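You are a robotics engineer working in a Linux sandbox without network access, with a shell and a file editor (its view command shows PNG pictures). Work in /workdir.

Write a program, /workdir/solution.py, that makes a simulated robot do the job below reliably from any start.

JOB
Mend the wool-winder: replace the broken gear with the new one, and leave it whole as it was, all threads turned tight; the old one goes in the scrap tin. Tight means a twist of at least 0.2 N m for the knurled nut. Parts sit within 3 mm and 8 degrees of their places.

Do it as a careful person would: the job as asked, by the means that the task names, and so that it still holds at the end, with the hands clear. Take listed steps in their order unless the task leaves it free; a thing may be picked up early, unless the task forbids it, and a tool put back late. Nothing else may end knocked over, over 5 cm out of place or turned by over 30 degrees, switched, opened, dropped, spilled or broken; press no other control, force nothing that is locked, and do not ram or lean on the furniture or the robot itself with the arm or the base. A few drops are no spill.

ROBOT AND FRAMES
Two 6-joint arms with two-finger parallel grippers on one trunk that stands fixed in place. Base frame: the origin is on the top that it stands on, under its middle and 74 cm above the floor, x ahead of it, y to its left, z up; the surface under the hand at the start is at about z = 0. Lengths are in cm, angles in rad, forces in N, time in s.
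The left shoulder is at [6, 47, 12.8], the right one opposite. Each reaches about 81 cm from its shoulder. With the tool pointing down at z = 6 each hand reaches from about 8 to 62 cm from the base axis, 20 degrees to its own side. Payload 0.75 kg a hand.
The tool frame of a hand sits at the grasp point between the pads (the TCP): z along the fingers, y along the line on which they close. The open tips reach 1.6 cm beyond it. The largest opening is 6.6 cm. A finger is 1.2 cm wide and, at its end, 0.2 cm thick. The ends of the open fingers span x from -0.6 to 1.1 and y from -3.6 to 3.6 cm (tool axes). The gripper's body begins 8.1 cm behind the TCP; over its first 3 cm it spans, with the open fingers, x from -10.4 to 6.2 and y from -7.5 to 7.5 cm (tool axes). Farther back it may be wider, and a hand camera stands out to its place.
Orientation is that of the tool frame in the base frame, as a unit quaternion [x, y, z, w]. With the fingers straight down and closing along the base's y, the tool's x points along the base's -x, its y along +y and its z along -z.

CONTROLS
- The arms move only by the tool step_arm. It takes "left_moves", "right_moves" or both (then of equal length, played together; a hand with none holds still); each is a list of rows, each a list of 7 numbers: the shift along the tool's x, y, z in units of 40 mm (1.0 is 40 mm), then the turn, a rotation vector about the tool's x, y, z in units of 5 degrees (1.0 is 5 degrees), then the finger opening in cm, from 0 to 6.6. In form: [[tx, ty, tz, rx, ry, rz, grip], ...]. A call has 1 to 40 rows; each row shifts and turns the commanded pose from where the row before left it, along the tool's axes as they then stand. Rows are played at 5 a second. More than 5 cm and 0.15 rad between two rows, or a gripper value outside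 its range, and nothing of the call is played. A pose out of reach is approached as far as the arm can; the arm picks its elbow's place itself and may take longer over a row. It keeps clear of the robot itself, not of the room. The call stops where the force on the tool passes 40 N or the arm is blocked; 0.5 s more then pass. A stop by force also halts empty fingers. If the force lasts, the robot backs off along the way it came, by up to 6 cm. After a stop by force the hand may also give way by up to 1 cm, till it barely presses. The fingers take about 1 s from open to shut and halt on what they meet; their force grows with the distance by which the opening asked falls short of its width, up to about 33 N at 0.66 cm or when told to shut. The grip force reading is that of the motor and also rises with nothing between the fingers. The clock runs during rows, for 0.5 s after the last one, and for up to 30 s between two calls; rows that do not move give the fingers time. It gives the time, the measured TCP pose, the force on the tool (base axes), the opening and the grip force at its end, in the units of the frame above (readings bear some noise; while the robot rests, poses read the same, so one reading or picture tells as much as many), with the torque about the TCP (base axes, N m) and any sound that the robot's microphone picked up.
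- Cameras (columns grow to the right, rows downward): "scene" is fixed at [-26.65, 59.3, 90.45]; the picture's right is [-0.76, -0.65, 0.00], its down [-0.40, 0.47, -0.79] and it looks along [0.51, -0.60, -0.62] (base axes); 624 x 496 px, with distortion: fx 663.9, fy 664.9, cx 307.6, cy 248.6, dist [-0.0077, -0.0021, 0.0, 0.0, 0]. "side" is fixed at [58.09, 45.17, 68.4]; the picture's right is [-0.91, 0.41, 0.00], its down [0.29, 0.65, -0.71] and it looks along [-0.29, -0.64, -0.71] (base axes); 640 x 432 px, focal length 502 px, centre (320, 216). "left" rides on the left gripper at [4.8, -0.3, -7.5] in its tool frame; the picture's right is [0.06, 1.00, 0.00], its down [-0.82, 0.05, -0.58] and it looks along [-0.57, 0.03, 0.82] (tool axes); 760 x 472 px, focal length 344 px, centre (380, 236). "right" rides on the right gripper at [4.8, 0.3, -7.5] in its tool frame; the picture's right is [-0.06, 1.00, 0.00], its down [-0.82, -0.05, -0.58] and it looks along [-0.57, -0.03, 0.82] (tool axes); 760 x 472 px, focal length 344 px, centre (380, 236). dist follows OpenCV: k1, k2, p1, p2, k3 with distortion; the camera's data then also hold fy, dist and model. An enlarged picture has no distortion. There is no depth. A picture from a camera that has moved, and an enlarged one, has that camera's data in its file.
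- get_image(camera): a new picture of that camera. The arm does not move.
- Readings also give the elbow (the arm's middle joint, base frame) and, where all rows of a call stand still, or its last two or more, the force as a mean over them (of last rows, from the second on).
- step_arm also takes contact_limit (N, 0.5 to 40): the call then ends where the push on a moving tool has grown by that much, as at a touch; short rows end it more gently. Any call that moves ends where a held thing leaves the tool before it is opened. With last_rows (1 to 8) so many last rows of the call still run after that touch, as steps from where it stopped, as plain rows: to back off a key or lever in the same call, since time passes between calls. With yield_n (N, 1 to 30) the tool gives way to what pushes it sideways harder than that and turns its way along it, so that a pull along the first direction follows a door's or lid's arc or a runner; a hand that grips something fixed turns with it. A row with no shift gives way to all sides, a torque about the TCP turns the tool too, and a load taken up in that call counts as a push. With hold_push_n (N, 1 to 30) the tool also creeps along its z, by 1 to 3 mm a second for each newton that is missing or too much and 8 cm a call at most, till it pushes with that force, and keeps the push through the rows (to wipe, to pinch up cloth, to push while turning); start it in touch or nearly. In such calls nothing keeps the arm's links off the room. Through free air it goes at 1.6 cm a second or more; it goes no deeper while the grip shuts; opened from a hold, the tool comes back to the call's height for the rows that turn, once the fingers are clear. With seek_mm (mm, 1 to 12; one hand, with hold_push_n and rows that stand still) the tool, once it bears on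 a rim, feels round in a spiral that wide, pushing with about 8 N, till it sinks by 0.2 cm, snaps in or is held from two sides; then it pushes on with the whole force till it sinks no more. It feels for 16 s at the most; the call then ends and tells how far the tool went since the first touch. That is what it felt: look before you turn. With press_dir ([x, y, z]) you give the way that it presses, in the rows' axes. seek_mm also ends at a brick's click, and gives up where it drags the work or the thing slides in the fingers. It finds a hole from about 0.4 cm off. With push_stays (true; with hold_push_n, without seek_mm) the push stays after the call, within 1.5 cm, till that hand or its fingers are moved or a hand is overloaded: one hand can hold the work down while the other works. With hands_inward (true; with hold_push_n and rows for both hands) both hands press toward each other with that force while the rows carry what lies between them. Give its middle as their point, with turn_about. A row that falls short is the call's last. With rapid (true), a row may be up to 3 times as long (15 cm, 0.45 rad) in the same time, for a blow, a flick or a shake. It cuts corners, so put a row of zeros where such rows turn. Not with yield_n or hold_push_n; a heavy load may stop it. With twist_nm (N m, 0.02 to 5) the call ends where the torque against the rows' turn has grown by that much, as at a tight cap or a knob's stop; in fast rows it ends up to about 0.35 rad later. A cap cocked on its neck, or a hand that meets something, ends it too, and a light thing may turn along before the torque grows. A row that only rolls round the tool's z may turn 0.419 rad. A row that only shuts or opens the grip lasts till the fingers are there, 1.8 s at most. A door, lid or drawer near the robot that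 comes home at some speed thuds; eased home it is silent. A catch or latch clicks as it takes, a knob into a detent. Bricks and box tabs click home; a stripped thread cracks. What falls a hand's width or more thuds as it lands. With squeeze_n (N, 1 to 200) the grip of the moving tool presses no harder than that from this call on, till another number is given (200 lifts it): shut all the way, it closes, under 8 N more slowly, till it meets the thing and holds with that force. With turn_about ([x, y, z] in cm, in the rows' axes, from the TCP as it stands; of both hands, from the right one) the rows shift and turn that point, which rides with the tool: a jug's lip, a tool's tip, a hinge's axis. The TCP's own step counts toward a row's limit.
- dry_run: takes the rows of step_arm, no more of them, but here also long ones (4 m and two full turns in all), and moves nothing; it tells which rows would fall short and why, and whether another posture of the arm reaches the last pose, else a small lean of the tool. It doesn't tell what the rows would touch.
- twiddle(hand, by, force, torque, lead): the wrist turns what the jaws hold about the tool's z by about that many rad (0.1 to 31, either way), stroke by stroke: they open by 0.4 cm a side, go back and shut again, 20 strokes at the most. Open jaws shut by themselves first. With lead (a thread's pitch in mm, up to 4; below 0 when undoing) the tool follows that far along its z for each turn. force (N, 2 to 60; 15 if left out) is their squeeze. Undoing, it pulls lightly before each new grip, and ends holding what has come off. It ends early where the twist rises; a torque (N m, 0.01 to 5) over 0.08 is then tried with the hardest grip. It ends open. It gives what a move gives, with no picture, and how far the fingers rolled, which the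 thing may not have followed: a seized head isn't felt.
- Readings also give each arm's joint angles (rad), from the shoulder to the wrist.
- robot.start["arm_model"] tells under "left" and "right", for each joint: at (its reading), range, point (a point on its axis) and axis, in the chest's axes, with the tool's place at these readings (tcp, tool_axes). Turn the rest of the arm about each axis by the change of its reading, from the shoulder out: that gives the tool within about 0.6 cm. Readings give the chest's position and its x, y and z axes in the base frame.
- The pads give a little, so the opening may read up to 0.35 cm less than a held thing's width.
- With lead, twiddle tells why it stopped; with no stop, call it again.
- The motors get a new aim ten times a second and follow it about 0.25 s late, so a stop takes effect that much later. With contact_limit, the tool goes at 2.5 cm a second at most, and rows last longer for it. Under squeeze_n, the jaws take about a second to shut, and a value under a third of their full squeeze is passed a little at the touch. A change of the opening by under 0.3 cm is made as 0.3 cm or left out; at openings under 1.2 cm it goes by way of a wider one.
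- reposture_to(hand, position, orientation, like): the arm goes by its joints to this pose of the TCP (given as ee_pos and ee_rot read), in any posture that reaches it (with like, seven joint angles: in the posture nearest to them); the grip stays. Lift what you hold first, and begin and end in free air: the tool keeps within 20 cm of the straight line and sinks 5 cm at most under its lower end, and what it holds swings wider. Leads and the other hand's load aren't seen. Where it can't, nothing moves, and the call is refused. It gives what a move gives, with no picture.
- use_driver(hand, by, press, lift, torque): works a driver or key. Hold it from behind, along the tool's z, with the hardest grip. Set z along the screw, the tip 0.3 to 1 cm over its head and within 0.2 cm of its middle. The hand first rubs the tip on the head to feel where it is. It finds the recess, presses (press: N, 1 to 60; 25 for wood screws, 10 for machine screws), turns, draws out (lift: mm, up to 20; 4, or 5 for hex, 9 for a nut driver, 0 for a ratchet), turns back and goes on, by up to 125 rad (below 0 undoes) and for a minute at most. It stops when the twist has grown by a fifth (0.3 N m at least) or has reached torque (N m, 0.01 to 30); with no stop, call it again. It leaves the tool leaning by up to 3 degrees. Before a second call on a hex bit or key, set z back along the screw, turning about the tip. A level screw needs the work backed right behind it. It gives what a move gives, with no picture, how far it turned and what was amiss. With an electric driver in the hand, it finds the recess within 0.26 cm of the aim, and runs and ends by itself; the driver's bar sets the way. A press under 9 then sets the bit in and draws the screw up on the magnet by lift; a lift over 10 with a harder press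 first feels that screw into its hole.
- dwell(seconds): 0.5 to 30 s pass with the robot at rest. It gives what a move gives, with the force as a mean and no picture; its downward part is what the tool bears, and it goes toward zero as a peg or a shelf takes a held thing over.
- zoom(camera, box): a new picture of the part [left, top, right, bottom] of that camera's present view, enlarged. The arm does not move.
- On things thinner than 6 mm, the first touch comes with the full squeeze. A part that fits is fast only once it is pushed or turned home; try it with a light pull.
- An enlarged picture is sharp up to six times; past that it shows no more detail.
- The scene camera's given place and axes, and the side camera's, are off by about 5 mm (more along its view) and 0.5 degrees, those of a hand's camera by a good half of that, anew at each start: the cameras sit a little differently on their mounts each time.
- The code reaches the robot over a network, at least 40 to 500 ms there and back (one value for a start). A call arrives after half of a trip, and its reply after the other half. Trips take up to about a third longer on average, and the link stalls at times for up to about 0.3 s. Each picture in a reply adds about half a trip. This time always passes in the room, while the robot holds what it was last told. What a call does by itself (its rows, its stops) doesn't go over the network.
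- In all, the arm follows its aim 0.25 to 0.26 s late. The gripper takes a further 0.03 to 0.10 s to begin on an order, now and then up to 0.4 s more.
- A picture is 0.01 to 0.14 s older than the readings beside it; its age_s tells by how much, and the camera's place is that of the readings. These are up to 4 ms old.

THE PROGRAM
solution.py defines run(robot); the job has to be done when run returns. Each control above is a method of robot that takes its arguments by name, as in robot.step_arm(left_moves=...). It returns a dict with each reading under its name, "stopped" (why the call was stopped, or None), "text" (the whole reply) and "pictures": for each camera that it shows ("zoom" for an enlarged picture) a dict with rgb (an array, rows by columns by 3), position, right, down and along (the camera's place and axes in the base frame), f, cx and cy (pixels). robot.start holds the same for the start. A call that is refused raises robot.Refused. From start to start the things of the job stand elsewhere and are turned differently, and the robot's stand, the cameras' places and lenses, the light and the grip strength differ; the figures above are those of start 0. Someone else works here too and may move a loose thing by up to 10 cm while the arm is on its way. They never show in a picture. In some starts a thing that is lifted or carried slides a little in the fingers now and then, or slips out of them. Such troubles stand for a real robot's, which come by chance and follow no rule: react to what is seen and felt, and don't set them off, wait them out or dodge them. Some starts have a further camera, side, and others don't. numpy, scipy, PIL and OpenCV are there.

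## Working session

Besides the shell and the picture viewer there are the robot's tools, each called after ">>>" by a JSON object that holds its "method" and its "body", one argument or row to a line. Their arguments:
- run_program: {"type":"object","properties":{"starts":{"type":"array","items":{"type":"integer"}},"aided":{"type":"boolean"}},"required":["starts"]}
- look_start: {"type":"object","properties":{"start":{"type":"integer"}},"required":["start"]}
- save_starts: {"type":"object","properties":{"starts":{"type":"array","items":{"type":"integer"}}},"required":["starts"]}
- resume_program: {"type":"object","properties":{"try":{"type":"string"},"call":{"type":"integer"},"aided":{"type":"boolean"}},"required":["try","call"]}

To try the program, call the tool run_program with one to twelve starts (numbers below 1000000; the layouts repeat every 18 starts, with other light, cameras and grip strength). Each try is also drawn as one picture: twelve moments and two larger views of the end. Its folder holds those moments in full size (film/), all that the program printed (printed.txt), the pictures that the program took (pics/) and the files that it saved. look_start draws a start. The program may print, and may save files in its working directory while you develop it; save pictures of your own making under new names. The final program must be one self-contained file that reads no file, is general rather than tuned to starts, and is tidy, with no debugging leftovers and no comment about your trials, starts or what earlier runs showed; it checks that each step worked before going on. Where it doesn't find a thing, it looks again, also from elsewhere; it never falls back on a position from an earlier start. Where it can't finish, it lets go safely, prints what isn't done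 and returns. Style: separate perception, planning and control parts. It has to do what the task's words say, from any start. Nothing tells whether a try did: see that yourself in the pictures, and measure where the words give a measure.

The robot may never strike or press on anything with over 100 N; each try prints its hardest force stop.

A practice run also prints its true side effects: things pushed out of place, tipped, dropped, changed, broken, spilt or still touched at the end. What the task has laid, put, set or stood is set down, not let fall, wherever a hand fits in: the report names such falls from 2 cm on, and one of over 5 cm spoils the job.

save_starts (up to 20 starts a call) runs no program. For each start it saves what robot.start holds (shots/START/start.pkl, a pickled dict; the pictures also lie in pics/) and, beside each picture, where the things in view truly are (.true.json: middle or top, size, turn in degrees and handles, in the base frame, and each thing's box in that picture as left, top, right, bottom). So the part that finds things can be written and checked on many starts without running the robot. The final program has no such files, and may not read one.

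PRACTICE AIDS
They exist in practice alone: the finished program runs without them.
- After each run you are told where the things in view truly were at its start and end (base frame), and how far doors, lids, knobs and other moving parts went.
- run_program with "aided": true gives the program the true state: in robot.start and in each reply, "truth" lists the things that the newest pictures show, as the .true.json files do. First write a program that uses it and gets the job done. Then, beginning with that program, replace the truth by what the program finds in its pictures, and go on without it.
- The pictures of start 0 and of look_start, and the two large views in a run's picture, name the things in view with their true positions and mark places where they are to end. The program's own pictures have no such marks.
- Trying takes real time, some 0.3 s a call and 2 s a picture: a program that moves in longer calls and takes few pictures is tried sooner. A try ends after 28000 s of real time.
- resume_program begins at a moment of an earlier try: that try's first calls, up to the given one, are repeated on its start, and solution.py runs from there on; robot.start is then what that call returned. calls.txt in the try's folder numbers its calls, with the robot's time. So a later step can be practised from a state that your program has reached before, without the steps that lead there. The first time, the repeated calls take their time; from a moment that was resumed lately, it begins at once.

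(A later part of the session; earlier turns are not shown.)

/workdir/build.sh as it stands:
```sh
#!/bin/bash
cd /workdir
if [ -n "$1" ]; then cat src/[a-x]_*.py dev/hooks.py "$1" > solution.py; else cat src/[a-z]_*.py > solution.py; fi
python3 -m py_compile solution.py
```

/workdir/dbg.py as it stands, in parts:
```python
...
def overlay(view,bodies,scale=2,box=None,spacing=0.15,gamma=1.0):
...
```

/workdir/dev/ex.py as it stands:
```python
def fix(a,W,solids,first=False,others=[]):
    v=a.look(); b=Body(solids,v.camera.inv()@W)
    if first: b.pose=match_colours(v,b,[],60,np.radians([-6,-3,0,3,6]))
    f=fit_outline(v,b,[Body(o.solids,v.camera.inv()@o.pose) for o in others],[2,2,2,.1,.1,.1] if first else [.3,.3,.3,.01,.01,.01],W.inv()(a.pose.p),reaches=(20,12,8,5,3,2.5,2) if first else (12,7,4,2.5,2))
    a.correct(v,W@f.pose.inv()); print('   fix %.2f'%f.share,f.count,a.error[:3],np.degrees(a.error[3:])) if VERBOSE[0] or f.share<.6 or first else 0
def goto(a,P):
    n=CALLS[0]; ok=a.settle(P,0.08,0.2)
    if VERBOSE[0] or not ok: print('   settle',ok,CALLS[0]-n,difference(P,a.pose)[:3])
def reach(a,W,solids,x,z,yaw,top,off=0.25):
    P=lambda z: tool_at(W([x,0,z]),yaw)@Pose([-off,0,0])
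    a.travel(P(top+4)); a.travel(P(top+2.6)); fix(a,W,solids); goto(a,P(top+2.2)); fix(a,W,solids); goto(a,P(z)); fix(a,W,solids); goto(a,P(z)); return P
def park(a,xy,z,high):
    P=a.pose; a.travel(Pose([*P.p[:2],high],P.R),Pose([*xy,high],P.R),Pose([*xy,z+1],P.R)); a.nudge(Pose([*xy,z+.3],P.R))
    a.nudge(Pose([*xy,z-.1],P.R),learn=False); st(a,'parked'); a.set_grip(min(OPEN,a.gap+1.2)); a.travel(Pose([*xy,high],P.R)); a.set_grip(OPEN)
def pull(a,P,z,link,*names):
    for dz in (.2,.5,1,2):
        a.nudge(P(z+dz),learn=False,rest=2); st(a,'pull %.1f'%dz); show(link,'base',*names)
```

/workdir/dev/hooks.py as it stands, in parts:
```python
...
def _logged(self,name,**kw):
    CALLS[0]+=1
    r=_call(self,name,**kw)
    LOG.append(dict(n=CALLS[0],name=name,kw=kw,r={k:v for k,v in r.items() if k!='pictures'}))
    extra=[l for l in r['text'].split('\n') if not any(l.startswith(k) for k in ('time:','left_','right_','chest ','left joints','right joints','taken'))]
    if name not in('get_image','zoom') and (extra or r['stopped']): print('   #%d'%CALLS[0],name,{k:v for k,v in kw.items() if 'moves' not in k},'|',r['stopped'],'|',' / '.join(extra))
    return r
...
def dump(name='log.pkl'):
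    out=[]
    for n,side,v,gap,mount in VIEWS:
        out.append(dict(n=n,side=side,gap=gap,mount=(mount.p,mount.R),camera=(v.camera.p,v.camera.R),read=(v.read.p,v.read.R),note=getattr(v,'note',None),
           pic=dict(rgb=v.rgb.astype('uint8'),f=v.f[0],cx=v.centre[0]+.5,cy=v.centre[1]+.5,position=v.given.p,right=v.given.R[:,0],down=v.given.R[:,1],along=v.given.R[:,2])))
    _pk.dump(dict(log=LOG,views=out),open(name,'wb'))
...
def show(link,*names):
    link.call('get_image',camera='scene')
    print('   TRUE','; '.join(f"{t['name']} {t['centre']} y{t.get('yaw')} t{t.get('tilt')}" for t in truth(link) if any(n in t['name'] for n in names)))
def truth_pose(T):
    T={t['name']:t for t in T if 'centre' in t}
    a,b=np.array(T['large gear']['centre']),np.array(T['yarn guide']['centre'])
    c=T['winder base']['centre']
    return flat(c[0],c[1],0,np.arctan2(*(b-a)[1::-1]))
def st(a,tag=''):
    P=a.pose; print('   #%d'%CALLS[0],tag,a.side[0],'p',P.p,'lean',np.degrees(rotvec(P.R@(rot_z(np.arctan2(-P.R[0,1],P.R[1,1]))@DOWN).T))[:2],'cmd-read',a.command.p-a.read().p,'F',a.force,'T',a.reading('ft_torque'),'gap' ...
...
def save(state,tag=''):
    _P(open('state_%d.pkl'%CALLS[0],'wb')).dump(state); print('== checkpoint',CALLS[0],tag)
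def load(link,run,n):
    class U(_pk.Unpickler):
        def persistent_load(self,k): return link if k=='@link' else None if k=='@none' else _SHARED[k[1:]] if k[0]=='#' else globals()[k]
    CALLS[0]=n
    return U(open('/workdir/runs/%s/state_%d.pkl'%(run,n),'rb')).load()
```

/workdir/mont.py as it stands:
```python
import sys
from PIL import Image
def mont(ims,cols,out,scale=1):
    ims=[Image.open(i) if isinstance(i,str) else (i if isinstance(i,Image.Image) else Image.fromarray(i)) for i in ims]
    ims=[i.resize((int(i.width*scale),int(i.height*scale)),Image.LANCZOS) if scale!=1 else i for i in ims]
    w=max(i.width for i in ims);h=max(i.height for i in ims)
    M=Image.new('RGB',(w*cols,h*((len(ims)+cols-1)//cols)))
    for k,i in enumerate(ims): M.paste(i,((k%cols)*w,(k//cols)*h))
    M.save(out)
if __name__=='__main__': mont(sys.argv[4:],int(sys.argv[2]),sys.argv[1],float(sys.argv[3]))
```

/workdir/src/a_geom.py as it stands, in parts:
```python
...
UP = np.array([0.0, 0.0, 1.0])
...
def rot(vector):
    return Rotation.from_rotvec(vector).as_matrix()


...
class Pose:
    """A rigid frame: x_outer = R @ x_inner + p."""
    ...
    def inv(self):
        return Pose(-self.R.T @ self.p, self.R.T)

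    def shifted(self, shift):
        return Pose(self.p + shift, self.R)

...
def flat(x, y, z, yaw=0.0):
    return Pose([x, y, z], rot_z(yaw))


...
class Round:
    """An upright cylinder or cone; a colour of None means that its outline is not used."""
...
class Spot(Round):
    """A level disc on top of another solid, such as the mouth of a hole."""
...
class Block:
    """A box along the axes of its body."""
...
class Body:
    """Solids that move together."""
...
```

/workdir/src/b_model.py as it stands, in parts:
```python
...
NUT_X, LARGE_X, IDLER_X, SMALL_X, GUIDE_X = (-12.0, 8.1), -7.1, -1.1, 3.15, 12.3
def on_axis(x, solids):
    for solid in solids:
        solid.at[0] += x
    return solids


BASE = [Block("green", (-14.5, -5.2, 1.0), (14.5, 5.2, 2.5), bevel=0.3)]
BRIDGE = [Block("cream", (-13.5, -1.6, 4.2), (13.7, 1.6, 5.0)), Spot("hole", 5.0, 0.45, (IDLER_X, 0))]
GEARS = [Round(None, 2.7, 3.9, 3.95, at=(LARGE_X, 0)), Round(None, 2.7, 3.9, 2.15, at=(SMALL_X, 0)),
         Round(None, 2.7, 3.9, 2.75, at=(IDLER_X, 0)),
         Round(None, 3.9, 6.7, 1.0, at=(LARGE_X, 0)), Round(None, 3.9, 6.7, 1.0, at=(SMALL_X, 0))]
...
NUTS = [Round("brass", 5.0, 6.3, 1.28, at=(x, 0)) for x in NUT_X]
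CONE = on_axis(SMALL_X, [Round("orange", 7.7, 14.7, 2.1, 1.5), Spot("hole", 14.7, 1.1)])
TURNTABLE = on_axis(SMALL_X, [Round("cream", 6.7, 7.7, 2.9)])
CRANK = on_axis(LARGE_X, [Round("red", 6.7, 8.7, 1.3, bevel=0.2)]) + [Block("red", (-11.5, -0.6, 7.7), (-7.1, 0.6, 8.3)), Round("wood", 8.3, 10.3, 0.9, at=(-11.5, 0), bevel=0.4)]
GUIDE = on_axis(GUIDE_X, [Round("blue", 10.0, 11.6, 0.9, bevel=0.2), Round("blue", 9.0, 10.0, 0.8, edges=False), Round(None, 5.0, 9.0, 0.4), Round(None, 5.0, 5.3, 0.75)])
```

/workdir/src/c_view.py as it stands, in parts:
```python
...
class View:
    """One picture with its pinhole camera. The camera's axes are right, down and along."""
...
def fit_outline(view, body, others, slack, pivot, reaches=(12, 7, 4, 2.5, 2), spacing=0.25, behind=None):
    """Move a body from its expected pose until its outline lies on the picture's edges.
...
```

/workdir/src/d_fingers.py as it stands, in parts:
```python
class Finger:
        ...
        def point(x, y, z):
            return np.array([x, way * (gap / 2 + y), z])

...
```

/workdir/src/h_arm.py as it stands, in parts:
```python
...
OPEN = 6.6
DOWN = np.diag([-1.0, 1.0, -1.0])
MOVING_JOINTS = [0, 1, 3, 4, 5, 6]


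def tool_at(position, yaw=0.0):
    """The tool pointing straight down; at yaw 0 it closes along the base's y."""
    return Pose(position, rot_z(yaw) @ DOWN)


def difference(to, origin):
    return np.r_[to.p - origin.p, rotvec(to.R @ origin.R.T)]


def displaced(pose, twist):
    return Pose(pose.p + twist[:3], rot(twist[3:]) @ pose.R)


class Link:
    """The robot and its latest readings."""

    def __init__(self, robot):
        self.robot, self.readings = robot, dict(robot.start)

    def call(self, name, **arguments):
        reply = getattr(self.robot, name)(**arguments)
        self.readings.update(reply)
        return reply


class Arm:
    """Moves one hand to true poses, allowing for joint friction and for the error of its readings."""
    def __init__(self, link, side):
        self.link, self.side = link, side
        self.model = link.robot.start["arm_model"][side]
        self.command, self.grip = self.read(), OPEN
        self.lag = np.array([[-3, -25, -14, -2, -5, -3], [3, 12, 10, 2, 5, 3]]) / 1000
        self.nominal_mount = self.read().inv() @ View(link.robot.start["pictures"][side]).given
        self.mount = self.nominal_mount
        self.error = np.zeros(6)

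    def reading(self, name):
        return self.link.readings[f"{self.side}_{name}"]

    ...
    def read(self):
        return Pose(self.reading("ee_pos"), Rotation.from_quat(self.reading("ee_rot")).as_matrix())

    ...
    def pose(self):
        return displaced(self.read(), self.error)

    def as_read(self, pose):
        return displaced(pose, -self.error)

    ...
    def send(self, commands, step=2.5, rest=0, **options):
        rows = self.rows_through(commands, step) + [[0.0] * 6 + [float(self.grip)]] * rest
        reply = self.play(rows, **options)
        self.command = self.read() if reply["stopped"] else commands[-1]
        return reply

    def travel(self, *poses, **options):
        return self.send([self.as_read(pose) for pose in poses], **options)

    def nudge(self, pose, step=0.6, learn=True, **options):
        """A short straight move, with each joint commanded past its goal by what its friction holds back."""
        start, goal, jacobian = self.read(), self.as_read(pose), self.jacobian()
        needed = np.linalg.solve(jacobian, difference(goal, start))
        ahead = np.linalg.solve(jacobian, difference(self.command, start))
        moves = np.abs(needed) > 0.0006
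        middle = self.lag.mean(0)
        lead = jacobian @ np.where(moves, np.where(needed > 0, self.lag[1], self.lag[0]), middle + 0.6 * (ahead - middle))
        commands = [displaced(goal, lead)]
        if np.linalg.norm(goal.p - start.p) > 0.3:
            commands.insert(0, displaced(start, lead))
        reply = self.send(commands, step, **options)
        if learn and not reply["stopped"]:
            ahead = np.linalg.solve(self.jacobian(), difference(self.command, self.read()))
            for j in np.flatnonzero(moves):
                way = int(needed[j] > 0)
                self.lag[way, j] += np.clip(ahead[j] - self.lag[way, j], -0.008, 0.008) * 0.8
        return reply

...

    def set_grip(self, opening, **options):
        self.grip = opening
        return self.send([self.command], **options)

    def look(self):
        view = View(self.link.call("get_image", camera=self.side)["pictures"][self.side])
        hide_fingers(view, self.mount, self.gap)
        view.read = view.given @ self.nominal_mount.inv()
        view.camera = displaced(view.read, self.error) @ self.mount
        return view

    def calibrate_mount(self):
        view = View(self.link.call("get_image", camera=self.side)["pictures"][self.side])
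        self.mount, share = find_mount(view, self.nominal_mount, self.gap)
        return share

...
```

```bash
cd /workdir
python3 - <<'E'
s=open('src/h_arm.py').read()
a=s.index("    def nudge("); b=s.index("    def set_grip")
s=s[:a]+'''    def nudge(self, pose, step=0.8, learn=True, within=FINE, **options):
        """A short straight move, with each joint commanded past its goal by what its friction holds back."""
        start, jacobian = self.read(), self.jacobian()
        needed = joints_to_move(jacobian, difference(self.as_read(pose), start), within)
        ahead = np.linalg.solve(jacobian, difference(self.command, start))
        middle = self.lag.mean(0)
        lead = np.where(needed == 0, middle + 0.6 * (ahead - middle), np.where(needed > 0, self.lag[1], self.lag[0]))
        commands = [displaced(start, jacobian @ (needed + lead))]
        if np.linalg.norm((jacobian @ needed)[:3]) > 0.4:
            commands.insert(0, displaced(start, jacobian @ (middle + 0.8 * (lead - middle))))
        reply = self.send(commands, step, **options)
        if learn and not reply["stopped"]:
            ahead = np.linalg.solve(self.jacobian(), difference(self.command, self.read()))
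            for j in np.flatnonzero(needed):
                way = int(needed[j] > 0)
                change = np.clip(ahead[j] - self.lag[way, j], -0.01, 0.01)
                self.lag[way, j] += 0.35 * change
                self.lag[:, j] += 0.15 * change
        return reply

    def settle(self, pose, within=FINE, tries=7):
        """Nudge until the hand is within these distances (sideways, in height, in angle) of a pose."""
        for attempt in range(tries + 1):
            miss = difference(pose, self.pose)
            size = np.array([np.hypot(*miss[:2]), abs(miss[2]), np.linalg.norm(miss[3:])])
            if np.all(size < np.multiply(within, 1 + 0.06 * attempt)):
                return True
            if attempt == tries or self.nudge(pose, within=within)["stopped"]:
                return False

'''+s[b:]
s=s.replace("[[-3, -25, -14, -2, -5, -3], [3, 12, 10, 2, 5, 3]]","[[-4, -27, -10, -4, -4, -4], [4, 9, 10, 4, 4, 4]]")
s=s.replace('''class Link:''','''def joints_to_move(jacobian, miss, within):
    """The joint turns that best remove a miss. Each joint that breaks free lands a little off, so few are used."""
    scale = 1 / np.array([within[0], within[0], within[1], within[2], within[2], within[2]])
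    weighted, wanted = jacobian * scale[:, None], miss * scale
    best, best_cost = np.zeros(6), np.inf
    for pattern in range(1, 64):
        used = np.array([pattern >> j & 1 for j in range(6)], bool)
        turns = np.zeros(6)
        turns[used] = np.linalg.lstsq(weighted[:, used], wanted, rcond=None)[0]
        cost = np.sum((weighted @ turns - wanted) ** 2) + np.sum((weighted * JOINT_SCATTER)[:, used] ** 2)
        if cost < best_cost:
            best, best_cost = turns, cost
    return best


class Link:''')
s=s.replace("MOVING_JOINTS = [0, 1, 3, 4, 5, 6]\n","MOVING_JOINTS = [0, 1, 3, 4, 5, 6]\nJOINT_SCATTER = np.array([1.3, 2.2, 2.0, 2.5, 2.0, 2.5]) / 1000\nFINE, ROUGH = (0.07, 0.2, 0.012), (0.15, 0.3, 0.02)\n")
open('src/h_arm.py','w').write(s)
s=open('dev/hooks.py').read()
s=s.replace("'right joints','taken'))]","'right joints','taken','stops so far')) and l!=r['stopped']]")
open('dev/hooks.py','w').write(s)
s=open('dev/ex.py').read()
s=s.replace("ok=a.settle(P,0.08,0.2)","ok=a.settle(P); NS.append(CALLS[0]-n)").replace("def goto","NS=[]\ndef goto")
s=s.replace("def pull(a,P,z,link,*names):\n    for dz in (.2,.5,1,2):","def pull(a,P,z,link,*names,dzs=(.3,1,2)):\n    for dz in dzs:")
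open('dev/ex.py','w').write(s)
E
cat dev/ex.py - > dev/e2.py <<'E'
SPIG=on_axis(SMALL_X,[Round("cream",7.7,10.7,0.9,edges=False)])
def run(robot):
  try:
    link=Link(robot); W=truth_pose(robot.start['truth']); yaw=W.yaw+np.pi
    L,R=Arm(link,'left'),Arm(link,'right')
    L.calibrate_mount(),R.calibrate_mount()
    L.travel(tool_at([25,35,25]))
    S=BASE+BRIDGE+GEARS+NUTS+CRANK+GUIDE
    a=R
    a.travel(tool_at(W([SMALL_X,0,21]),yaw)); fix(a,W,S+CONE+TURNTABLE,True)
    P=reach(a,W,S+CONE+TURNTABLE,SMALL_X,12.5,yaw,14.7)
    a.set_grip(0,squeeze_n=15); a.nudge(P(16.5)); park(a,[40,-38],12.5-7.7+.9,19)
    a.travel(tool_at(W([SMALL_X,0,19]),yaw)); 
    P=reach(a,W,S+TURNTABLE+SPIG,SMALL_X,10.4,yaw,11.7); st(a)
    a.set_grip(0,squeeze_n=200); st(a,'shut'); a.look()
    save((L,R,W))
    pull(a,P,10.4,link,'turntable'); a.look()
    save((L,R,W)); print(NS)
  finally: dump()
E
./build.sh dev/e2.py
```

```text
(no output)
```

>>> {"method": "run_program", "body": {
  "starts": [4],
  "aided": true
}}

```text
start 4: the program ran to its end; ended at 53 s after 43 calls; force stops 0; side effects: winder plate is still touched; picture: runs/009_start4/film.png
truly, at the start (base frame, cm): winder base middle [29.0, -11.8, 3.5], turned -99.0 degrees; large gear middle [30.1, -4.8, 5.3], turned -99.0 degrees; small gear middle [28.5, -15.0, 5.3], turned -99.0 degrees; new gear middle [28.7, -30.8, 1.5], turned -91.0 degrees; bridge plate middle [29.0, -11.9, 4.6], turned -99.0 degrees; yarn guide middle [27.2, -24.0, 7.3], turned -99.0 degrees; winding cone middle [28.5, -15.0, 11.2], turned -99.0 degrees; knurled nut middle [30.8, 0.0, 5.6], turned -99.0 degrees; knurled nut middle [27.8, -19.8, 5.6], turned -99.0 degrees; push-on crank middle [30.4, -2.8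, 8.5], turned -99.0 degrees; push-on turntable middle [28.5, -15.0, 8.7], turned -99.0 degrees; broken gear middle [29.3, -10.8, 3.3], turned -87.0 degrees; scrap tin top [47.0, 13.9, 1.3], turned -91.0 degrees; scrap tin middle [47.0, 13.9, 2.3], turned -91.0 degrees; winder board middle [46.1, -8.6, 1.7], turned -91.0 degrees; winder leaflet middle [62.0, -8.9, 14.2], turned -91.0 degrees
truly, at the end (base frame, cm): winder base middle [28.8, -12.3, 4.1], turned -99.0 degrees; large gear middle [30.0, -5.2, 5.5], turned -99.0 degrees; small gear middle [28.3, -15.4, 6.2], turned -99.0 degrees; new gear middle [28.7, -30.8, 1.5], turned -91.0 degrees; bridge plate middle [28.8, -12.4, 5.2], turned -99.0 degrees; yarn guide middle [26.8, -24.3, 8.3], turned -99.0 degrees; winding cone middle [40.4, -38.6, 4.4], turned -99.0 degrees; knurled nut middle [30.8, -0.4, 5.7], turned -99.0 degrees; knurled nut middle [27.5, -20.2, 6.5], turned -99.0 degrees; push-on crank middle [30.3, -3.1, 8.7], turned -99.0 degrees; push-on turntable middle [28.3, -15.3, 9.7], turned -99.0 degrees; broken gear middle [29.1, -11.3, 3.8], turned -88.0 degrees; scrap tin top [47.0, 13.9, 1.3], turned -91.0 degrees; winder board middle [46.1, -8.6, 1.7], turned -91.0 degrees; small t-shirt middle [31.1, 43.9, 3.2], its own corners (two of the hem, then the upper outer ends) [[23.2, 43.5, 0.1], [30.4, 44.3, 0.1], [36.0, 34.1, 0.1], [25.6, 51.6, 0.1]], the middle of its top edge [39.5, 41.7, 0.5], 20% lying open; winder leaflet middle [62.0, -8.9, 14.2], turned -91.0 degrees
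   fix 0.94 469 [-0.46  0.65  0.02] [2.78 0.44 1.18]
   #22 parked r p [ 40.   -37.95   5.8 ] lean [-0.13  0.04] cmd-read [-0.25  0.08 -0.66] F [ 0.3 -0.4  4.6] T [-0.07, 0.19, 0.0] gap 3.61 16.2
   #34  r p [ 28.55 -14.64  10.43] lean [-0.29  0.27] cmd-read [-0.34  0.06 -0.57] F [2.  1.4 4.8] T [-0.2, 0.15, -0.01] gap 6.6 0.1
   #35 shut r p [ 28.52 -14.63  10.28] lean [-0.3   0.11] cmd-read [-0.31  0.05 -0.42] F [0.8 0.1 3.4] T [-0.06, 0.17, -0.02] gap 2.05 33.1
== checkpoint 36 
   #37 pull 0.3 r p [ 28.56 -14.65  10.51] lean [-0.06  0.01] cmd-read [0.02 0.01 1.11] F [ 2.   5.6 -3.8] T [0.05, 0.01, -0.01] gap 2.05 33.5
   TRUE winder base [29.0, -11.8, 3.5] y-99.0 t0; push-on turntable [28.5, -15.0, 9.0] y-99.0 t1
   #39 pull 1.0 r p [ 28.41 -14.87  10.81] lean [-0.84  0.56] cmd-read [0.28 0.45 1.91] F [ -4.1  -5.9 -20.5] T [0.19, -0.05, 0.02] gap 2.05 33.2
   TRUE winder base [28.8, -12.1, 3.7] y-99.0 t1; push-on turntable [28.3, -15.2, 9.3] y-99.0 t1
   #41 pull 2.0 r p [ 28.43 -14.92  11.23] lean [-1.56  0.69] cmd-read [0.24 0.5  2.48] F [ -3.3  -3.6 -21.5] T [0.11, -0.24, -0.02] gap 2.05 33.3
   TRUE winder base [28.8, -12.3, 4.1] y-99.0 t2; push-on turntable [28.3, -15.3, 9.7] y-99.0 t2
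== checkpoint 43 
[4, 3, 0, 2, 1, 0]
```

```bash
cd /workdir
cat >> dev/ex.py <<'E'
SPIG=on_axis(SMALL_X,[Round("cream",7.7,10.7,1.0,edges=False)])
def tip_pose(W,tip,yaw,tilt):
    T=tool_at([0,0,0],yaw)@Pose(R=rot([0,np.radians(tilt),0]))
    return T.shifted(W(tip)-T([0.39,0,1.6]))
def hold(b,W,S,tip,yaw,tilt,n=20,first=True):
    up=lambda h: tip_pose(W,np.add(tip,[0,0,h]),yaw,tilt)
    if first:
        b.travel(tool_at(W([tip[0],0,20]),yaw)); fix(b,W,S,True)
    b.grip=0; b.travel(up(8)); b.travel(up(3)); fix(b,W,S); goto(b,up(.6)); fix(b,W,S); goto(b,up(.4))
    b.send([b.command],rest=3,hold_push_n=n,press_dir=[float(x) for x in b.pose.R.T@-UP],push_stays=True); st(b,'hold')
E
cat dev/ex.py - > dev/e2.py <<'E'
def run(robot):
  try:
    link=Link(robot); W=truth_pose(robot.start['truth']); yaw=W.yaw
    L,R=Arm(link,'left'),Arm(link,'right')
    L.calibrate_mount(),R.calibrate_mount()
    L.travel(tool_at([25,35,25]))
    S=BASE+BRIDGE+GEARS+NUTS+CRANK+GUIDE
    a=R
    a.travel(tool_at(W([SMALL_X,0,21]),yaw)); fix(a,W,S+CONE+TURNTABLE,True)
    P=reach(a,W,S+CONE+TURNTABLE,SMALL_X,12.5,yaw,14.7)
    a.set_grip(0,squeeze_n=15); a.nudge(P(16.5)); park(a,[38,-40],12.5-7.7+.9,19)
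    S=S+TURNTABLE+SPIG
    a.travel(tool_at(W([GUIDE_X,0,19]),yaw)); 
    P=reach(a,W,S,GUIDE_X,11.7,yaw,11.6); st(a)
    a.set_grip(0,squeeze_n=200); st(a,'shut'); a.look()
    save((L,R,W))
    pull(a,P,11.7,link,'guide',dzs=(.3,1,2,3)); a.look()
    link.call('zoom',camera='scene',box=[330,210,430,330])
    save((L,R,W)); print(NS)
  finally: dump()
E
./build.sh dev/e2.py
```

```text
(no output)
```

>>> {"method": "run_program", "body": {
  "starts": [4],
  "aided": true
}}

```text
start 4: the program ran to its end; ended at 55 s after 47 calls; force stops 0; side effects: winder guide is still touched; picture: runs/010_start4/film.png
truly, at the start (base frame, cm): winder base middle [29.0, -11.8, 3.5], turned -99.0 degrees; large gear middle [30.1, -4.8, 5.3], turned -99.0 degrees; small gear middle [28.5, -15.0, 5.3], turned -99.0 degrees; new gear middle [28.7, -30.8, 1.5], turned -91.0 degrees; bridge plate middle [29.0, -11.9, 4.6], turned -99.0 degrees; yarn guide middle [27.2, -24.0, 7.3], turned -99.0 degrees; winding cone middle [28.5, -15.0, 11.2], turned -99.0 degrees; knurled nut middle [30.8, 0.0, 5.6], turned -99.0 degrees; knurled nut middle [27.8, -19.8, 5.6], turned -99.0 degrees; push-on crank middle [30.4, -2.8, 8.5], turned -99.0 degrees; push-on turntable middle [28.5, -15.0, 8.7], turned -99.0 degrees; broken gear middle [29.3, -10.8, 3.3], turned -87.0 degrees; scrap tin top [47.0, 13.9, 1.3], turned -91.0 degrees; scrap tin middle [47.0, 13.9, 2.3], turned -91.0 degrees; winder board middle [46.1, -8.6, 1.7], turned -91.0 degrees; winder leaflet middle [62.0, -8.9, 14.2], turned -91.0 degrees
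truly, at the end (base frame, cm): winder base middle [29.0, -11.8, 3.5], turned -99.0 degrees; large gear middle [30.1, -4.8, 5.3], turned -99.0 degrees; small gear middle [28.5, -15.0, 5.3], turned -99.0 degrees; new gear middle [28.7, -30.8, 1.5], turned -91.0 degrees; bridge plate middle [29.0, -11.9, 4.6], turned -99.0 degrees; yarn guide middle [27.1, -23.9, 10.4], turned -98.0 degrees; winding cone middle [38.6, -40.1, 4.4], turned -98.0 degrees; knurled nut middle [30.8, 0.0, 5.6], turned -99.0 degrees; knurled nut middle [27.8, -19.8, 5.6], turned -99.0 degrees; push-on crank middle [30.4, -2.8, 8.5], turned -99.0 degrees; push-on turntable middle [28.5, -15.0, 8.7], turned -99.0 degrees; broken gear middle [29.3, -10.8, 3.3], turned -87.0 degrees; scrap tin top [47.0, 13.9, 1.3], turned -91.0 degrees; small t-shirt middle [31.1, 43.9, 3.2], its own corners (two of the hem, then the upper outer ends) [[23.2, 43.5, 0.1], [30.4, 44.3, 0.1], [36.0, 34.1, 0.1], [25.6, 51.6, 0.1]], the middle of its top edge [39.5, 41.7, 0.5], 20% lying open; winder board middle [46.1, -8.6, 1.7], turned -91.0 degrees; winder leaflet middle [62.0, -8.9, 14.2], turned -91.0 degrees
   fix 0.93 426 [-0.38  0.71  0.06] [1.71 0.59 1.19]
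   #21 parked r p [ 38.   -39.86   5.57] lean [0.25 0.05] cmd-read [-0.1  -0.02 -0.36] F [-1.1 -0.7  3.1] T [-0.05, 0.27, -0.05] gap 3.7 12.5
   #35  r p [ 27.17 -24.22  11.67] lean [-0.29 -0.04] cmd-read [-0.09 -0.24 -0.11] F [-1.6  0.6  0.7] T [0.26, -0.18, -0.05] gap 6.6 0.0
   #36 shut r p [ 27.15 -24.29  11.65] lean [-0.44  0.14] cmd-read [-0.07 -0.17 -0.09] F [0.1 1.8 3.5] T [-0.07, 0.13, -0.03] gap 1.63 32.5
== checkpoint 37 
   #38 pull 0.3 r p [ 27.07 -24.24  12.09] lean [ 0.   -0.55] cmd-read [-0.15  0.06  0.64] F [ 4.1  3.9 -3.2] T [0.22, -0.17, 0.04] gap 1.66 32.7
   TRUE winder base [29.0, -11.8, 3.5] y-99.0 t0; yarn guide [27.1, -23.9, 7.8] y-98.0 t0
   #40 pull 1.0 r p [ 27.06 -24.27  12.49] lean [-0.55 -0.26] cmd-read [0.05 0.19 0.87] F [ 0.7 -0.6 -7.7] T [0.3, -0.25, -0.02] gap 1.66 32.7
   TRUE winder base [29.0, -11.8, 3.5] y-99.0 t0; yarn guide [27.1, -24.0, 8.2] y-99.0 t0
   #42 pull 2.0 r p [ 27.07 -24.23  13.75] lean [-0.41 -0.6 ] cmd-read [0.07 0.12 0.92] F [ 0.1 -1.  -6.6] T [0.25, -0.16, -0.01] gap 1.66 32.7
   TRUE winder base [29.0, -11.8, 3.5] y-99.0 t0; yarn guide [27.1, -23.9, 9.4] y-99.0 t0
   #44 pull 3.0 r p [ 27.09 -24.19  14.77] lean [0.04 0.1 ] cmd-read [ 0.07 -0.    0.91] F [-0.4 -0.2 -7.8] T [0.14, -0.23, 0.01] gap 1.66 32.8
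   TRUE winder base [29.0, -11.8, 3.5] y-99.0 t0; yarn guide [27.1, -23.9, 10.4] y-98.0 t1
== checkpoint 47 
[5, 1, 0, 3, 2, 0]
```

```bash
cd /workdir
cat > /tmp/t6.py <<'E'
import sys; sys.path.insert(0,'/workdir')
from dbg import *
ALL=BASE+BRIDGE+GEARS+NUTS+CONE+TURNTABLE+CRANK+GUIDE
D=pickle.load(open('runs/004_start4/log.pkl','rb')); W=truth_pose(D['start']['truth']); P=pickle.load(open('/tmp/004_start4.pkl','rb'))
B=flat(46.1,-8.6,0,np.radians(-91))
FUR=[Round('wood',.9,3.3,1.3,at=(18.,0)),Spot('hole',3.3,.4,(18,0))]+[Block('wood',(x-.5,-3,.9),(x+.5,3,1.9)) for x in (-6,6)]
ims=[]
for n in (11,0):
    v=View(D['log'][n]['pic']); cam=W@Pose(P[n][5],P[n][6]).inv()
    ims.append(overlay(v,[Body(FUR,cam.inv()@B)],2,(200,150,600,350)))
mont(ims,2,'v/a.png')
E
python3 /tmp/t6.py
```

```text
(no output)
```

View /workdir/v/a.png

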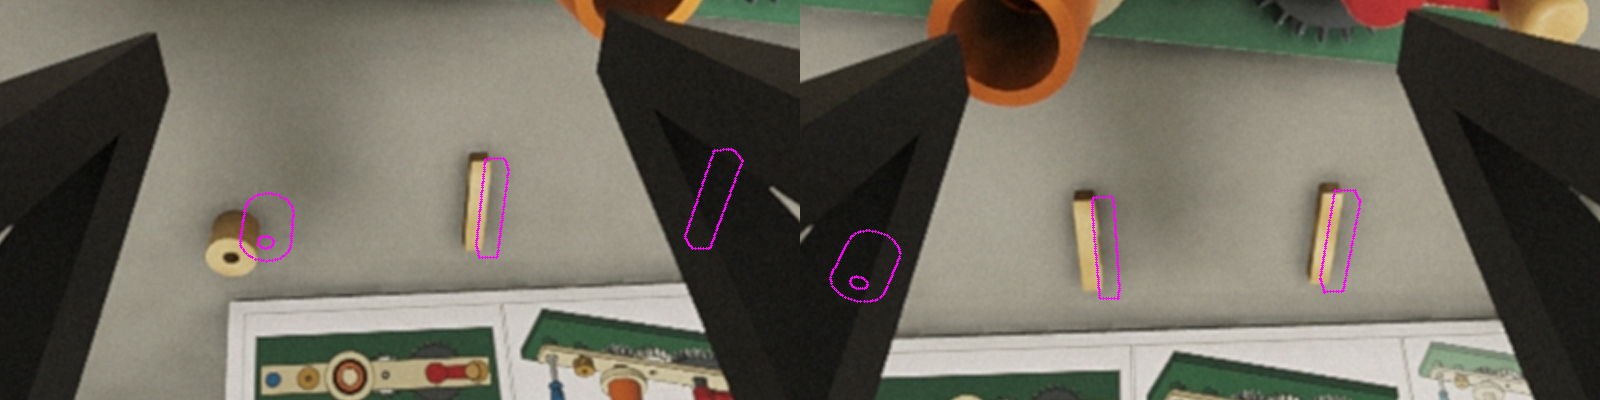

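```bash
cd /workdir
cat >> dev/ex.py <<'E'
HOLDER=[Round('wood',.9,3.3,1.3),Spot('hole',3.3,.4)]
def find(a,solids,pose,slack=(1,1,.02,.002,.002,.002),reaches=(20,12,7,4,2.5,2)):
    v=a.look(); f=fit_outline(v,Body(solids,v.camera.inv()@pose),[],slack,(0,0,0),reaches,spacing=.12); P=v.camera@f.pose
    print('   found',P.p,'%.2f'%f.share,f.count); return P
def hard_pull(a,P,z,link,*names):
    a.nudge(P(z+.3),learn=False); c=a.command
    for k in range(1,9):
        a.send([c.shifted([0,0,.35*k])],rest=2); print('   pull',k,a.pose.p,a.force,link.readings[('left' if a.side=='right' else 'right')+'_contact_force'])
        if a.pose.p[2]>z+1.3: break
    show(link,'base',*names)
E
cat dev/ex.py - > dev/e2.py <<'E'
def run(robot):
  try:
    link=Link(robot); L,R,W=load(link,'010_start4',47); yaw=W.yaw; a=R
    B=flat(46.1,-8.6,0,np.radians(-91)); H=flat(*B([19.5,1,0]))
    P=lambda z: tool_at(H.p+[0,0,z],yaw)@Pose([-.25,0,0])
    a.travel(P(15),P(13).shifted([0,-2,0])); H=find(a,HOLDER,H); goto(a,P(12.6));  H=find(a,HOLDER,H); goto(a,P(12.5)); a.nudge(P(10.3),learn=False); st(a); a.set_grip(4); a.travel(P(18)); show(link,'guide'); a.grip=OPEN
    S=BASE+BRIDGE+GEARS+NUTS+CRANK+TURNTABLE+SPIG
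    a.travel(tool_at(W([SMALL_X+10,0,18]),yaw)); 
    hold(L,W,S,[LARGE_X,0,8.7],yaw+np.pi,25)
    P=reach(a,W,S,SMALL_X,10.4,yaw,11.7); st(a); st(L)
    a.set_grip(0,squeeze_n=200); st(a,'shut'); a.look()
    link.call('zoom',camera='scene',box=[180,100,480,400])
    save((L,R,W))
    hard_pull(a,P,10.4,link,'turntable'); st(L); a.look()
    save((L,R,W)); print(NS)
  finally: dump()
E
./build.sh dev/e2.py
```

```text
(no output)
```

>>> {"method": "resume_program", "body": {
  "try": "010_start4",
  "call": 47,
  "aided": true
}}

```text
start 4: the program ran to its end; ended at 128 s after 53 calls; force stops 0; side effects: winder bridge is still touched; winder plate is still touched; winder crank is still touched; picture: runs/011_start4/film.png
truly, at the start (base frame, cm): winder base middle [29.0, -11.8, 3.5], turned -99.0 degrees; large gear middle [30.1, -4.8, 5.3], turned -99.0 degrees; small gear middle [28.5, -15.0, 5.3], turned -99.0 degrees; new gear middle [28.7, -30.8, 1.5], turned -91.0 degrees; bridge plate middle [29.0, -11.9, 4.6], turned -99.0 degrees; yarn guide middle [27.2, -24.0, 7.3], turned -99.0 degrees; winding cone middle [28.5, -15.0, 11.2], turned -99.0 degrees; knurled nut middle [30.8, 0.0, 5.6], turned -99.0 degrees; knurled nut middle [27.8, -19.8, 5.6], turned -99.0 degrees; push-on crank middle [30.4, -2.8, 8.5], turned -99.0 degrees; push-on turntable middle [28.5, -15.0, 8.7], turned -99.0 degrees; broken gear middle [29.3, -10.8, 3.3], turned -87.0 degrees; scrap tin top [47.0, 13.9, 1.3], turned -91.0 degrees; scrap tin middle [47.0, 13.9, 2.3], turned -91.0 degrees; winder board middle [46.1, -8.6, 1.7], turned -91.0 degrees; winder leaflet middle [62.0, -8.9, 14.2], turned -91.0 degrees
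truly, at the end (base frame, cm): winder base middle [29.0, -12.0, 3.5], turned -99.0 degrees; large gear middle [30.2, -4.9, 5.3], turned -119.0 degrees; small gear middle [28.5, -15.1, 5.3], turned -130.0 degrees; new gear middle [28.7, -30.8, 1.5], turned -91.0 degrees; bridge plate middle [29.0, -12.1, 4.6], turned -99.0 degrees; yarn guide middle [46.8, -28.6, 5.6], turned -99.0 degrees; winding cone middle [38.6, -40.1, 4.4], turned -98.0 degrees; knurled nut middle [30.9, -0.1, 5.6], turned -99.0 degrees; knurled nut middle [27.8, -20.0, 5.6], turned -99.0 degrees; push-on crank middle [31.3, -3.2, 8.5], turned -119.0 degrees; push-on turntable middle [28.6, -15.1, 10.3], turned -130.0 degrees; broken gear middle [29.2, -10.9, 3.3], turned -60.0 degrees; scrap tin top [47.0, 13.9, 1.3], turned -91.0 degrees; winder board middle [46.1, -8.6, 1.7], turned -91.0 degrees; scrap tin middle [47.0, 13.9, 2.3], turned -91.0 degrees; winder leaflet middle [62.0, -8.9, 14.2], turned -91.0 degrees
   found [ 46.32 -28.2    0.  ] 0.98 130
   found [ 46.38 -28.2    0.  ] 0.80 106
   #56  r p [ 46.41 -28.41  10.42] lean [-0.08 -0.46] cmd-read [-0.15 -0.16 -0.49] F [1.4 1.3 5.2] T [-0.19, 0.31, -0.01] gap 1.63 33.3
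   TRUE yarn guide [46.8, -28.6, 5.6] y-99.0 t0
   #61 step_arm {} | None | left hand out of reach, approached as far as the arm can: row 16 (row 16: the arm is stretched; short by 1.0 cm and 0.035 rad)
   fix 0.92 203 [0.05 0.32 0.43] [ 0.34  1.55 -3.79]
   settle False 7 [ 1.21 -2.29 -0.14]
   settle False 7 [ 1.12 -1.68  0.89]
   #81 hold l p [29.26 -2.43  7.66] lean [-23.66   4.72] cmd-read [ 0.36 -3.34  1.07] F [ 0.7 -1.   4.5] T [0.22, 0.08, -0.07] gap 0.0 24.2
   #90  r p [ 28.47 -15.19  10.34] lean [-0.37 -0.05] cmd-read [-0.04  0.11  1.19] F [ 3.4  5.  -1.8] T [-0.28, 0.11, 0.04] gap 6.6 0.1
   #90  l p [29.28 -2.53  6.86] lean [-24.19   4.62] cmd-read [ 0.34 -3.24  1.87] F [ 1.1  1.9 13.9] T [0.33, 0.25, -0.05] gap 0.0 23.6
   #91 shut r p [ 28.49 -15.17  10.35] lean [-0.38 -0.21] cmd-read [-0.06  0.09  1.18] F [ 3.2  4.1 -0.2] T [-0.18, 0.21, -0.03] gap 2.05 32.7
== checkpoint 93 
   pull 1 [ 28.49 -15.18  10.62] [ 1.1  0.6 -9.1] [1.6, 1.4, 14.2]
   #96 step_arm {} | None | heard: pop
   pull 2 [ 28.5  -15.18  11.15] [ 0.2 -0.9 -5.7] [0.7, -0.3, 11.1]
   pull 3 [ 28.49 -15.17  11.6 ] [-0.7  0.1 -7.2] [0.4, 0.7, 11.0]
   pull 4 [ 28.5  -15.2   11.91] [ 0.6 -1.  -7.6] [0.1, -1.1, 9.8]
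   TRUE winder base [29.0, -12.0, 3.5] y-99.0 t0; push-on turntable [28.6, -15.1, 10.3] y-130.0 t0
   #99  l p [29.28 -2.61  6.87] lean [-24.4    4.46] cmd-read [ 0.34 -3.16  1.86] F [ 0.1 -1.1  9.8] T [0.27, 0.23, -0.1] gap 0.0 23.6
== checkpoint 100 
[4, 1, 7, 7, 1, 3, 0]
```

```bash
cd /workdir
python3 - <<'E'
s=open('src/h_arm.py').read()
s=s.replace('''self.command = self.read() if reply["stopped"] else commands[-1]''','''self.command = self.read() if reply["stopped"] or "out of reach" in reply["text"] else commands[-1]''')
open('src/h_arm.py','w').write(s)
E
cat dev/ex.py - > dev/e2.py <<'E'
def run(robot):
  try:
    link=Link(robot); L,R,W=load(link,'009_start4',36); a=R
    a.nudge(a.pose.shifted([0,0,.15]),learn=False); c=a.command
    for k in range(1,22):
        a.send([c.shifted([0,0,.1*k])],rest=3); print('   pull',k,a.pose.p,a.command.p-a.read().p,a.force,a.reading('ft_torque'))
        if k%5==0: show(link,'base','turnt','small g')
  finally: dump()
E
./build.sh dev/e2.py
```

```text
(no output)
```

>>> {"method": "resume_program", "body": {
  "try": "009_start4",
  "call": 36,
  "aided": true
}}

```text
start 4: the program ran to its end; ended at 80 s after 26 calls; force stops 0; side effects: winder plate is still touched; picture: runs/012_start4/film.png
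truly, at the start (base frame, cm): winder base middle [29.0, -11.8, 3.5], turned -99.0 degrees; large gear middle [30.1, -4.8, 5.3], turned -99.0 degrees; small gear middle [28.5, -15.0, 5.3], turned -99.0 degrees; new gear middle [28.7, -30.8, 1.5], turned -91.0 degrees; bridge plate middle [29.0, -11.9, 4.6], turned -99.0 degrees; yarn guide middle [27.2, -24.0, 7.3], turned -99.0 degrees; winding cone middle [28.5, -15.0, 11.2], turned -99.0 degrees; knurled nut middle [30.8, 0.0, 5.6], turned -99.0 degrees; knurled nut middle [27.8, -19.8, 5.6], turned -99.0 degrees; push-on crank middle [30.4, -2.8, 8.5], turned -99.0 degrees; push-on turntable middle [28.5, -15.0, 8.7], turned -99.0 degrees; broken gear middle [29.3, -10.8, 3.3], turned -87.0 degrees; scrap tin top [47.0, 13.9, 1.3], turned -91.0 degrees; scrap tin middle [47.0, 13.9, 2.3], turned -91.0 degrees; winder board middle [46.1, -8.6, 1.7], turned -91.0 degrees; winder leaflet middle [62.0, -8.9, 14.2], turned -91.0 degrees
truly, at the end (base frame, cm): winder base middle [28.6, -12.3, 4.0], turned -100.0 degrees; large gear middle [29.8, -5.2, 5.5], turned -100.0 degrees; small gear middle [28.0, -15.4, 6.1], turned -99.0 degrees; new gear middle [28.7, -30.8, 1.5], turned -91.0 degrees; bridge plate middle [28.6, -12.3, 5.1], turned -100.0 degrees; yarn guide middle [26.5, -24.3, 8.2], turned -100.0 degrees; winding cone middle [40.4, -38.6, 4.4], turned -99.0 degrees; knurled nut middle [30.7, -0.4, 5.7], turned -100.0 degrees; knurled nut middle [27.2, -20.2, 6.4], turned -100.0 degrees; push-on crank middle [30.2, -3.1, 8.7], turned -100.0 degrees; push-on turntable middle [28.1, -15.3, 9.6], turned -99.0 degrees; broken gear middle [28.9, -11.2, 3.7], turned -89.0 degrees; scrap tin top [47.0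, 13.9, 1.3], turned -91.0 degrees; winder board middle [46.1, -8.6, 1.7], turned -91.0 degrees; small t-shirt middle [31.1, 43.9, 3.2], its own corners (two of the hem, then the upper outer ends) [[23.2, 43.5, 0.1], [30.4, 44.3, 0.1], [36.0, 34.1, 0.1], [25.6, 51.6, 0.1]], the middle of its top edge [39.5, 41.7, 0.5], 20% lying open; winder leaflet middle [62.0, -8.9, 14.2], turned -91.0 degrees
   pull 1 [ 28.56 -14.63  10.44] [-0.2   0.13  1.03] [ 4.2  5.  -4.2] [0.18, -0.06, -0.02]
   pull 2 [ 28.54 -14.66  10.49] [-0.18  0.16  1.08] [ 4.   4.4 -4.9] [0.29, -0.11, -0.02]
   pull 3 [ 28.51 -14.68  10.53] [-0.15  0.18  1.14] [ 3.9  5.2 -4. ] [0.28, -0.13, 0.02]
   pull 4 [ 28.51 -14.69  10.53] [-0.15  0.19  1.24] [ 3.4  5.  -6.3] [0.38, -0.16, 0.0]
   pull 5 [ 28.5  -14.69  10.54] [-0.14  0.19  1.33] [  1.4   0.7 -12.1] [0.45, -0.19, -0.01]
   TRUE winder base [29.0, -11.8, 3.5] y-99.0 t0; small gear [28.5, -15.0, 5.5] y-99.0 t1; push-on turntable [28.4, -15.0, 9.0] y-99.0 t1
   pull 6 [ 28.5  -14.7   10.54] [-0.14  0.2   1.43] [  1.5   0.2 -13.9] [0.5, -0.18, 0.05]
   pull 7 [ 28.37 -14.81  10.56] [-0.01  0.31  1.51] [ -3.   -4.4 -17.2] [0.32, -0.13, 0.04]
   pull 8 [ 28.32 -14.84  10.56] [0.04 0.34 1.61] [ -0.5  -2.7 -16.7] [0.4, 0.0, -0.02]
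   pull 9 [ 28.29 -14.85  10.55] [0.07 0.35 1.72] [ -0.7  -1.7 -17.3] [0.42, -0.07, -0.07]
   pull 10 [ 28.24 -14.9   10.57] [0.12 0.4  1.8 ] [ -4.2  -4.5 -20.2] [0.35, -0.14, 0.0]
   TRUE winder base [28.7, -12.1, 3.5] y-100.0 t0; small gear [28.2, -15.2, 5.6] y-99.0 t0; push-on turntable [28.2, -15.2, 9.0] y-99.0 t0
   pull 11 [ 28.22 -14.9   10.57] [0.14 0.4  1.9 ] [ -0.6  -2.6 -19.2] [0.36, -0.12, -0.04]
   pull 12 [ 28.19 -14.91  10.62] [0.17 0.41 1.95] [ -3.1  -5.2 -19.3] [0.26, -0.16, -0.09]
   pull 13 [ 28.15 -14.93  10.64] [0.21 0.43 2.03] [ -3.   -5.1 -19.5] [0.32, -0.15, -0.07]
   pull 14 [ 28.14 -14.98  10.72] [0.22 0.48 2.05] [ -3.   -4.3 -20.6] [0.25, -0.17, -0.06]
   pull 15 [ 28.14 -14.98  10.72] [0.22 0.48 2.15] [ -2.4  -4.9 -21.3] [0.26, -0.16, -0.02]
   TRUE winder base [28.6, -12.2, 3.6] y-100.0 t1; small gear [28.1, -15.3, 5.7] y-99.0 t1; push-on turntable [28.1, -15.3, 9.2] y-99.0 t0
   pull 16 [ 28.14 -14.96  10.79] [0.22 0.46 2.18] [ -1.2  -2.  -21.2] [0.16, -0.18, -0.02]
   pull 17 [ 28.13 -14.98  10.83] [0.23 0.48 2.24] [ -2.8  -3.4 -20.4] [0.24, -0.2, -0.01]
   pull 18 [ 28.14 -14.94  11.01] [0.22 0.44 2.16] [ -1.3  -2.  -20.2] [0.0, -0.04, -0.03]
   pull 19 [ 28.14 -14.94  11.01] [0.22 0.44 2.26] [ -2.4  -3.5 -21.4] [0.2, -0.16, 0.0]
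   pull 20 [ 28.12 -14.92  11.06] [0.24 0.42 2.31] [ -2.8  -3.  -21.6] [0.14, -0.21, -0.05]
   TRUE winder base [28.6, -12.3, 3.9] y-100.0 t2; small gear [28.0, -15.4, 6.0] y-99.0 t2; push-on turntable [28.0, -15.3, 9.5] y-99.0 t1
   pull 21 [ 28.14 -14.92  11.16] [0.22 0.42 2.31] [ -3.3  -3.7 -21.4] [0.15, -0.16, -0.03]
```

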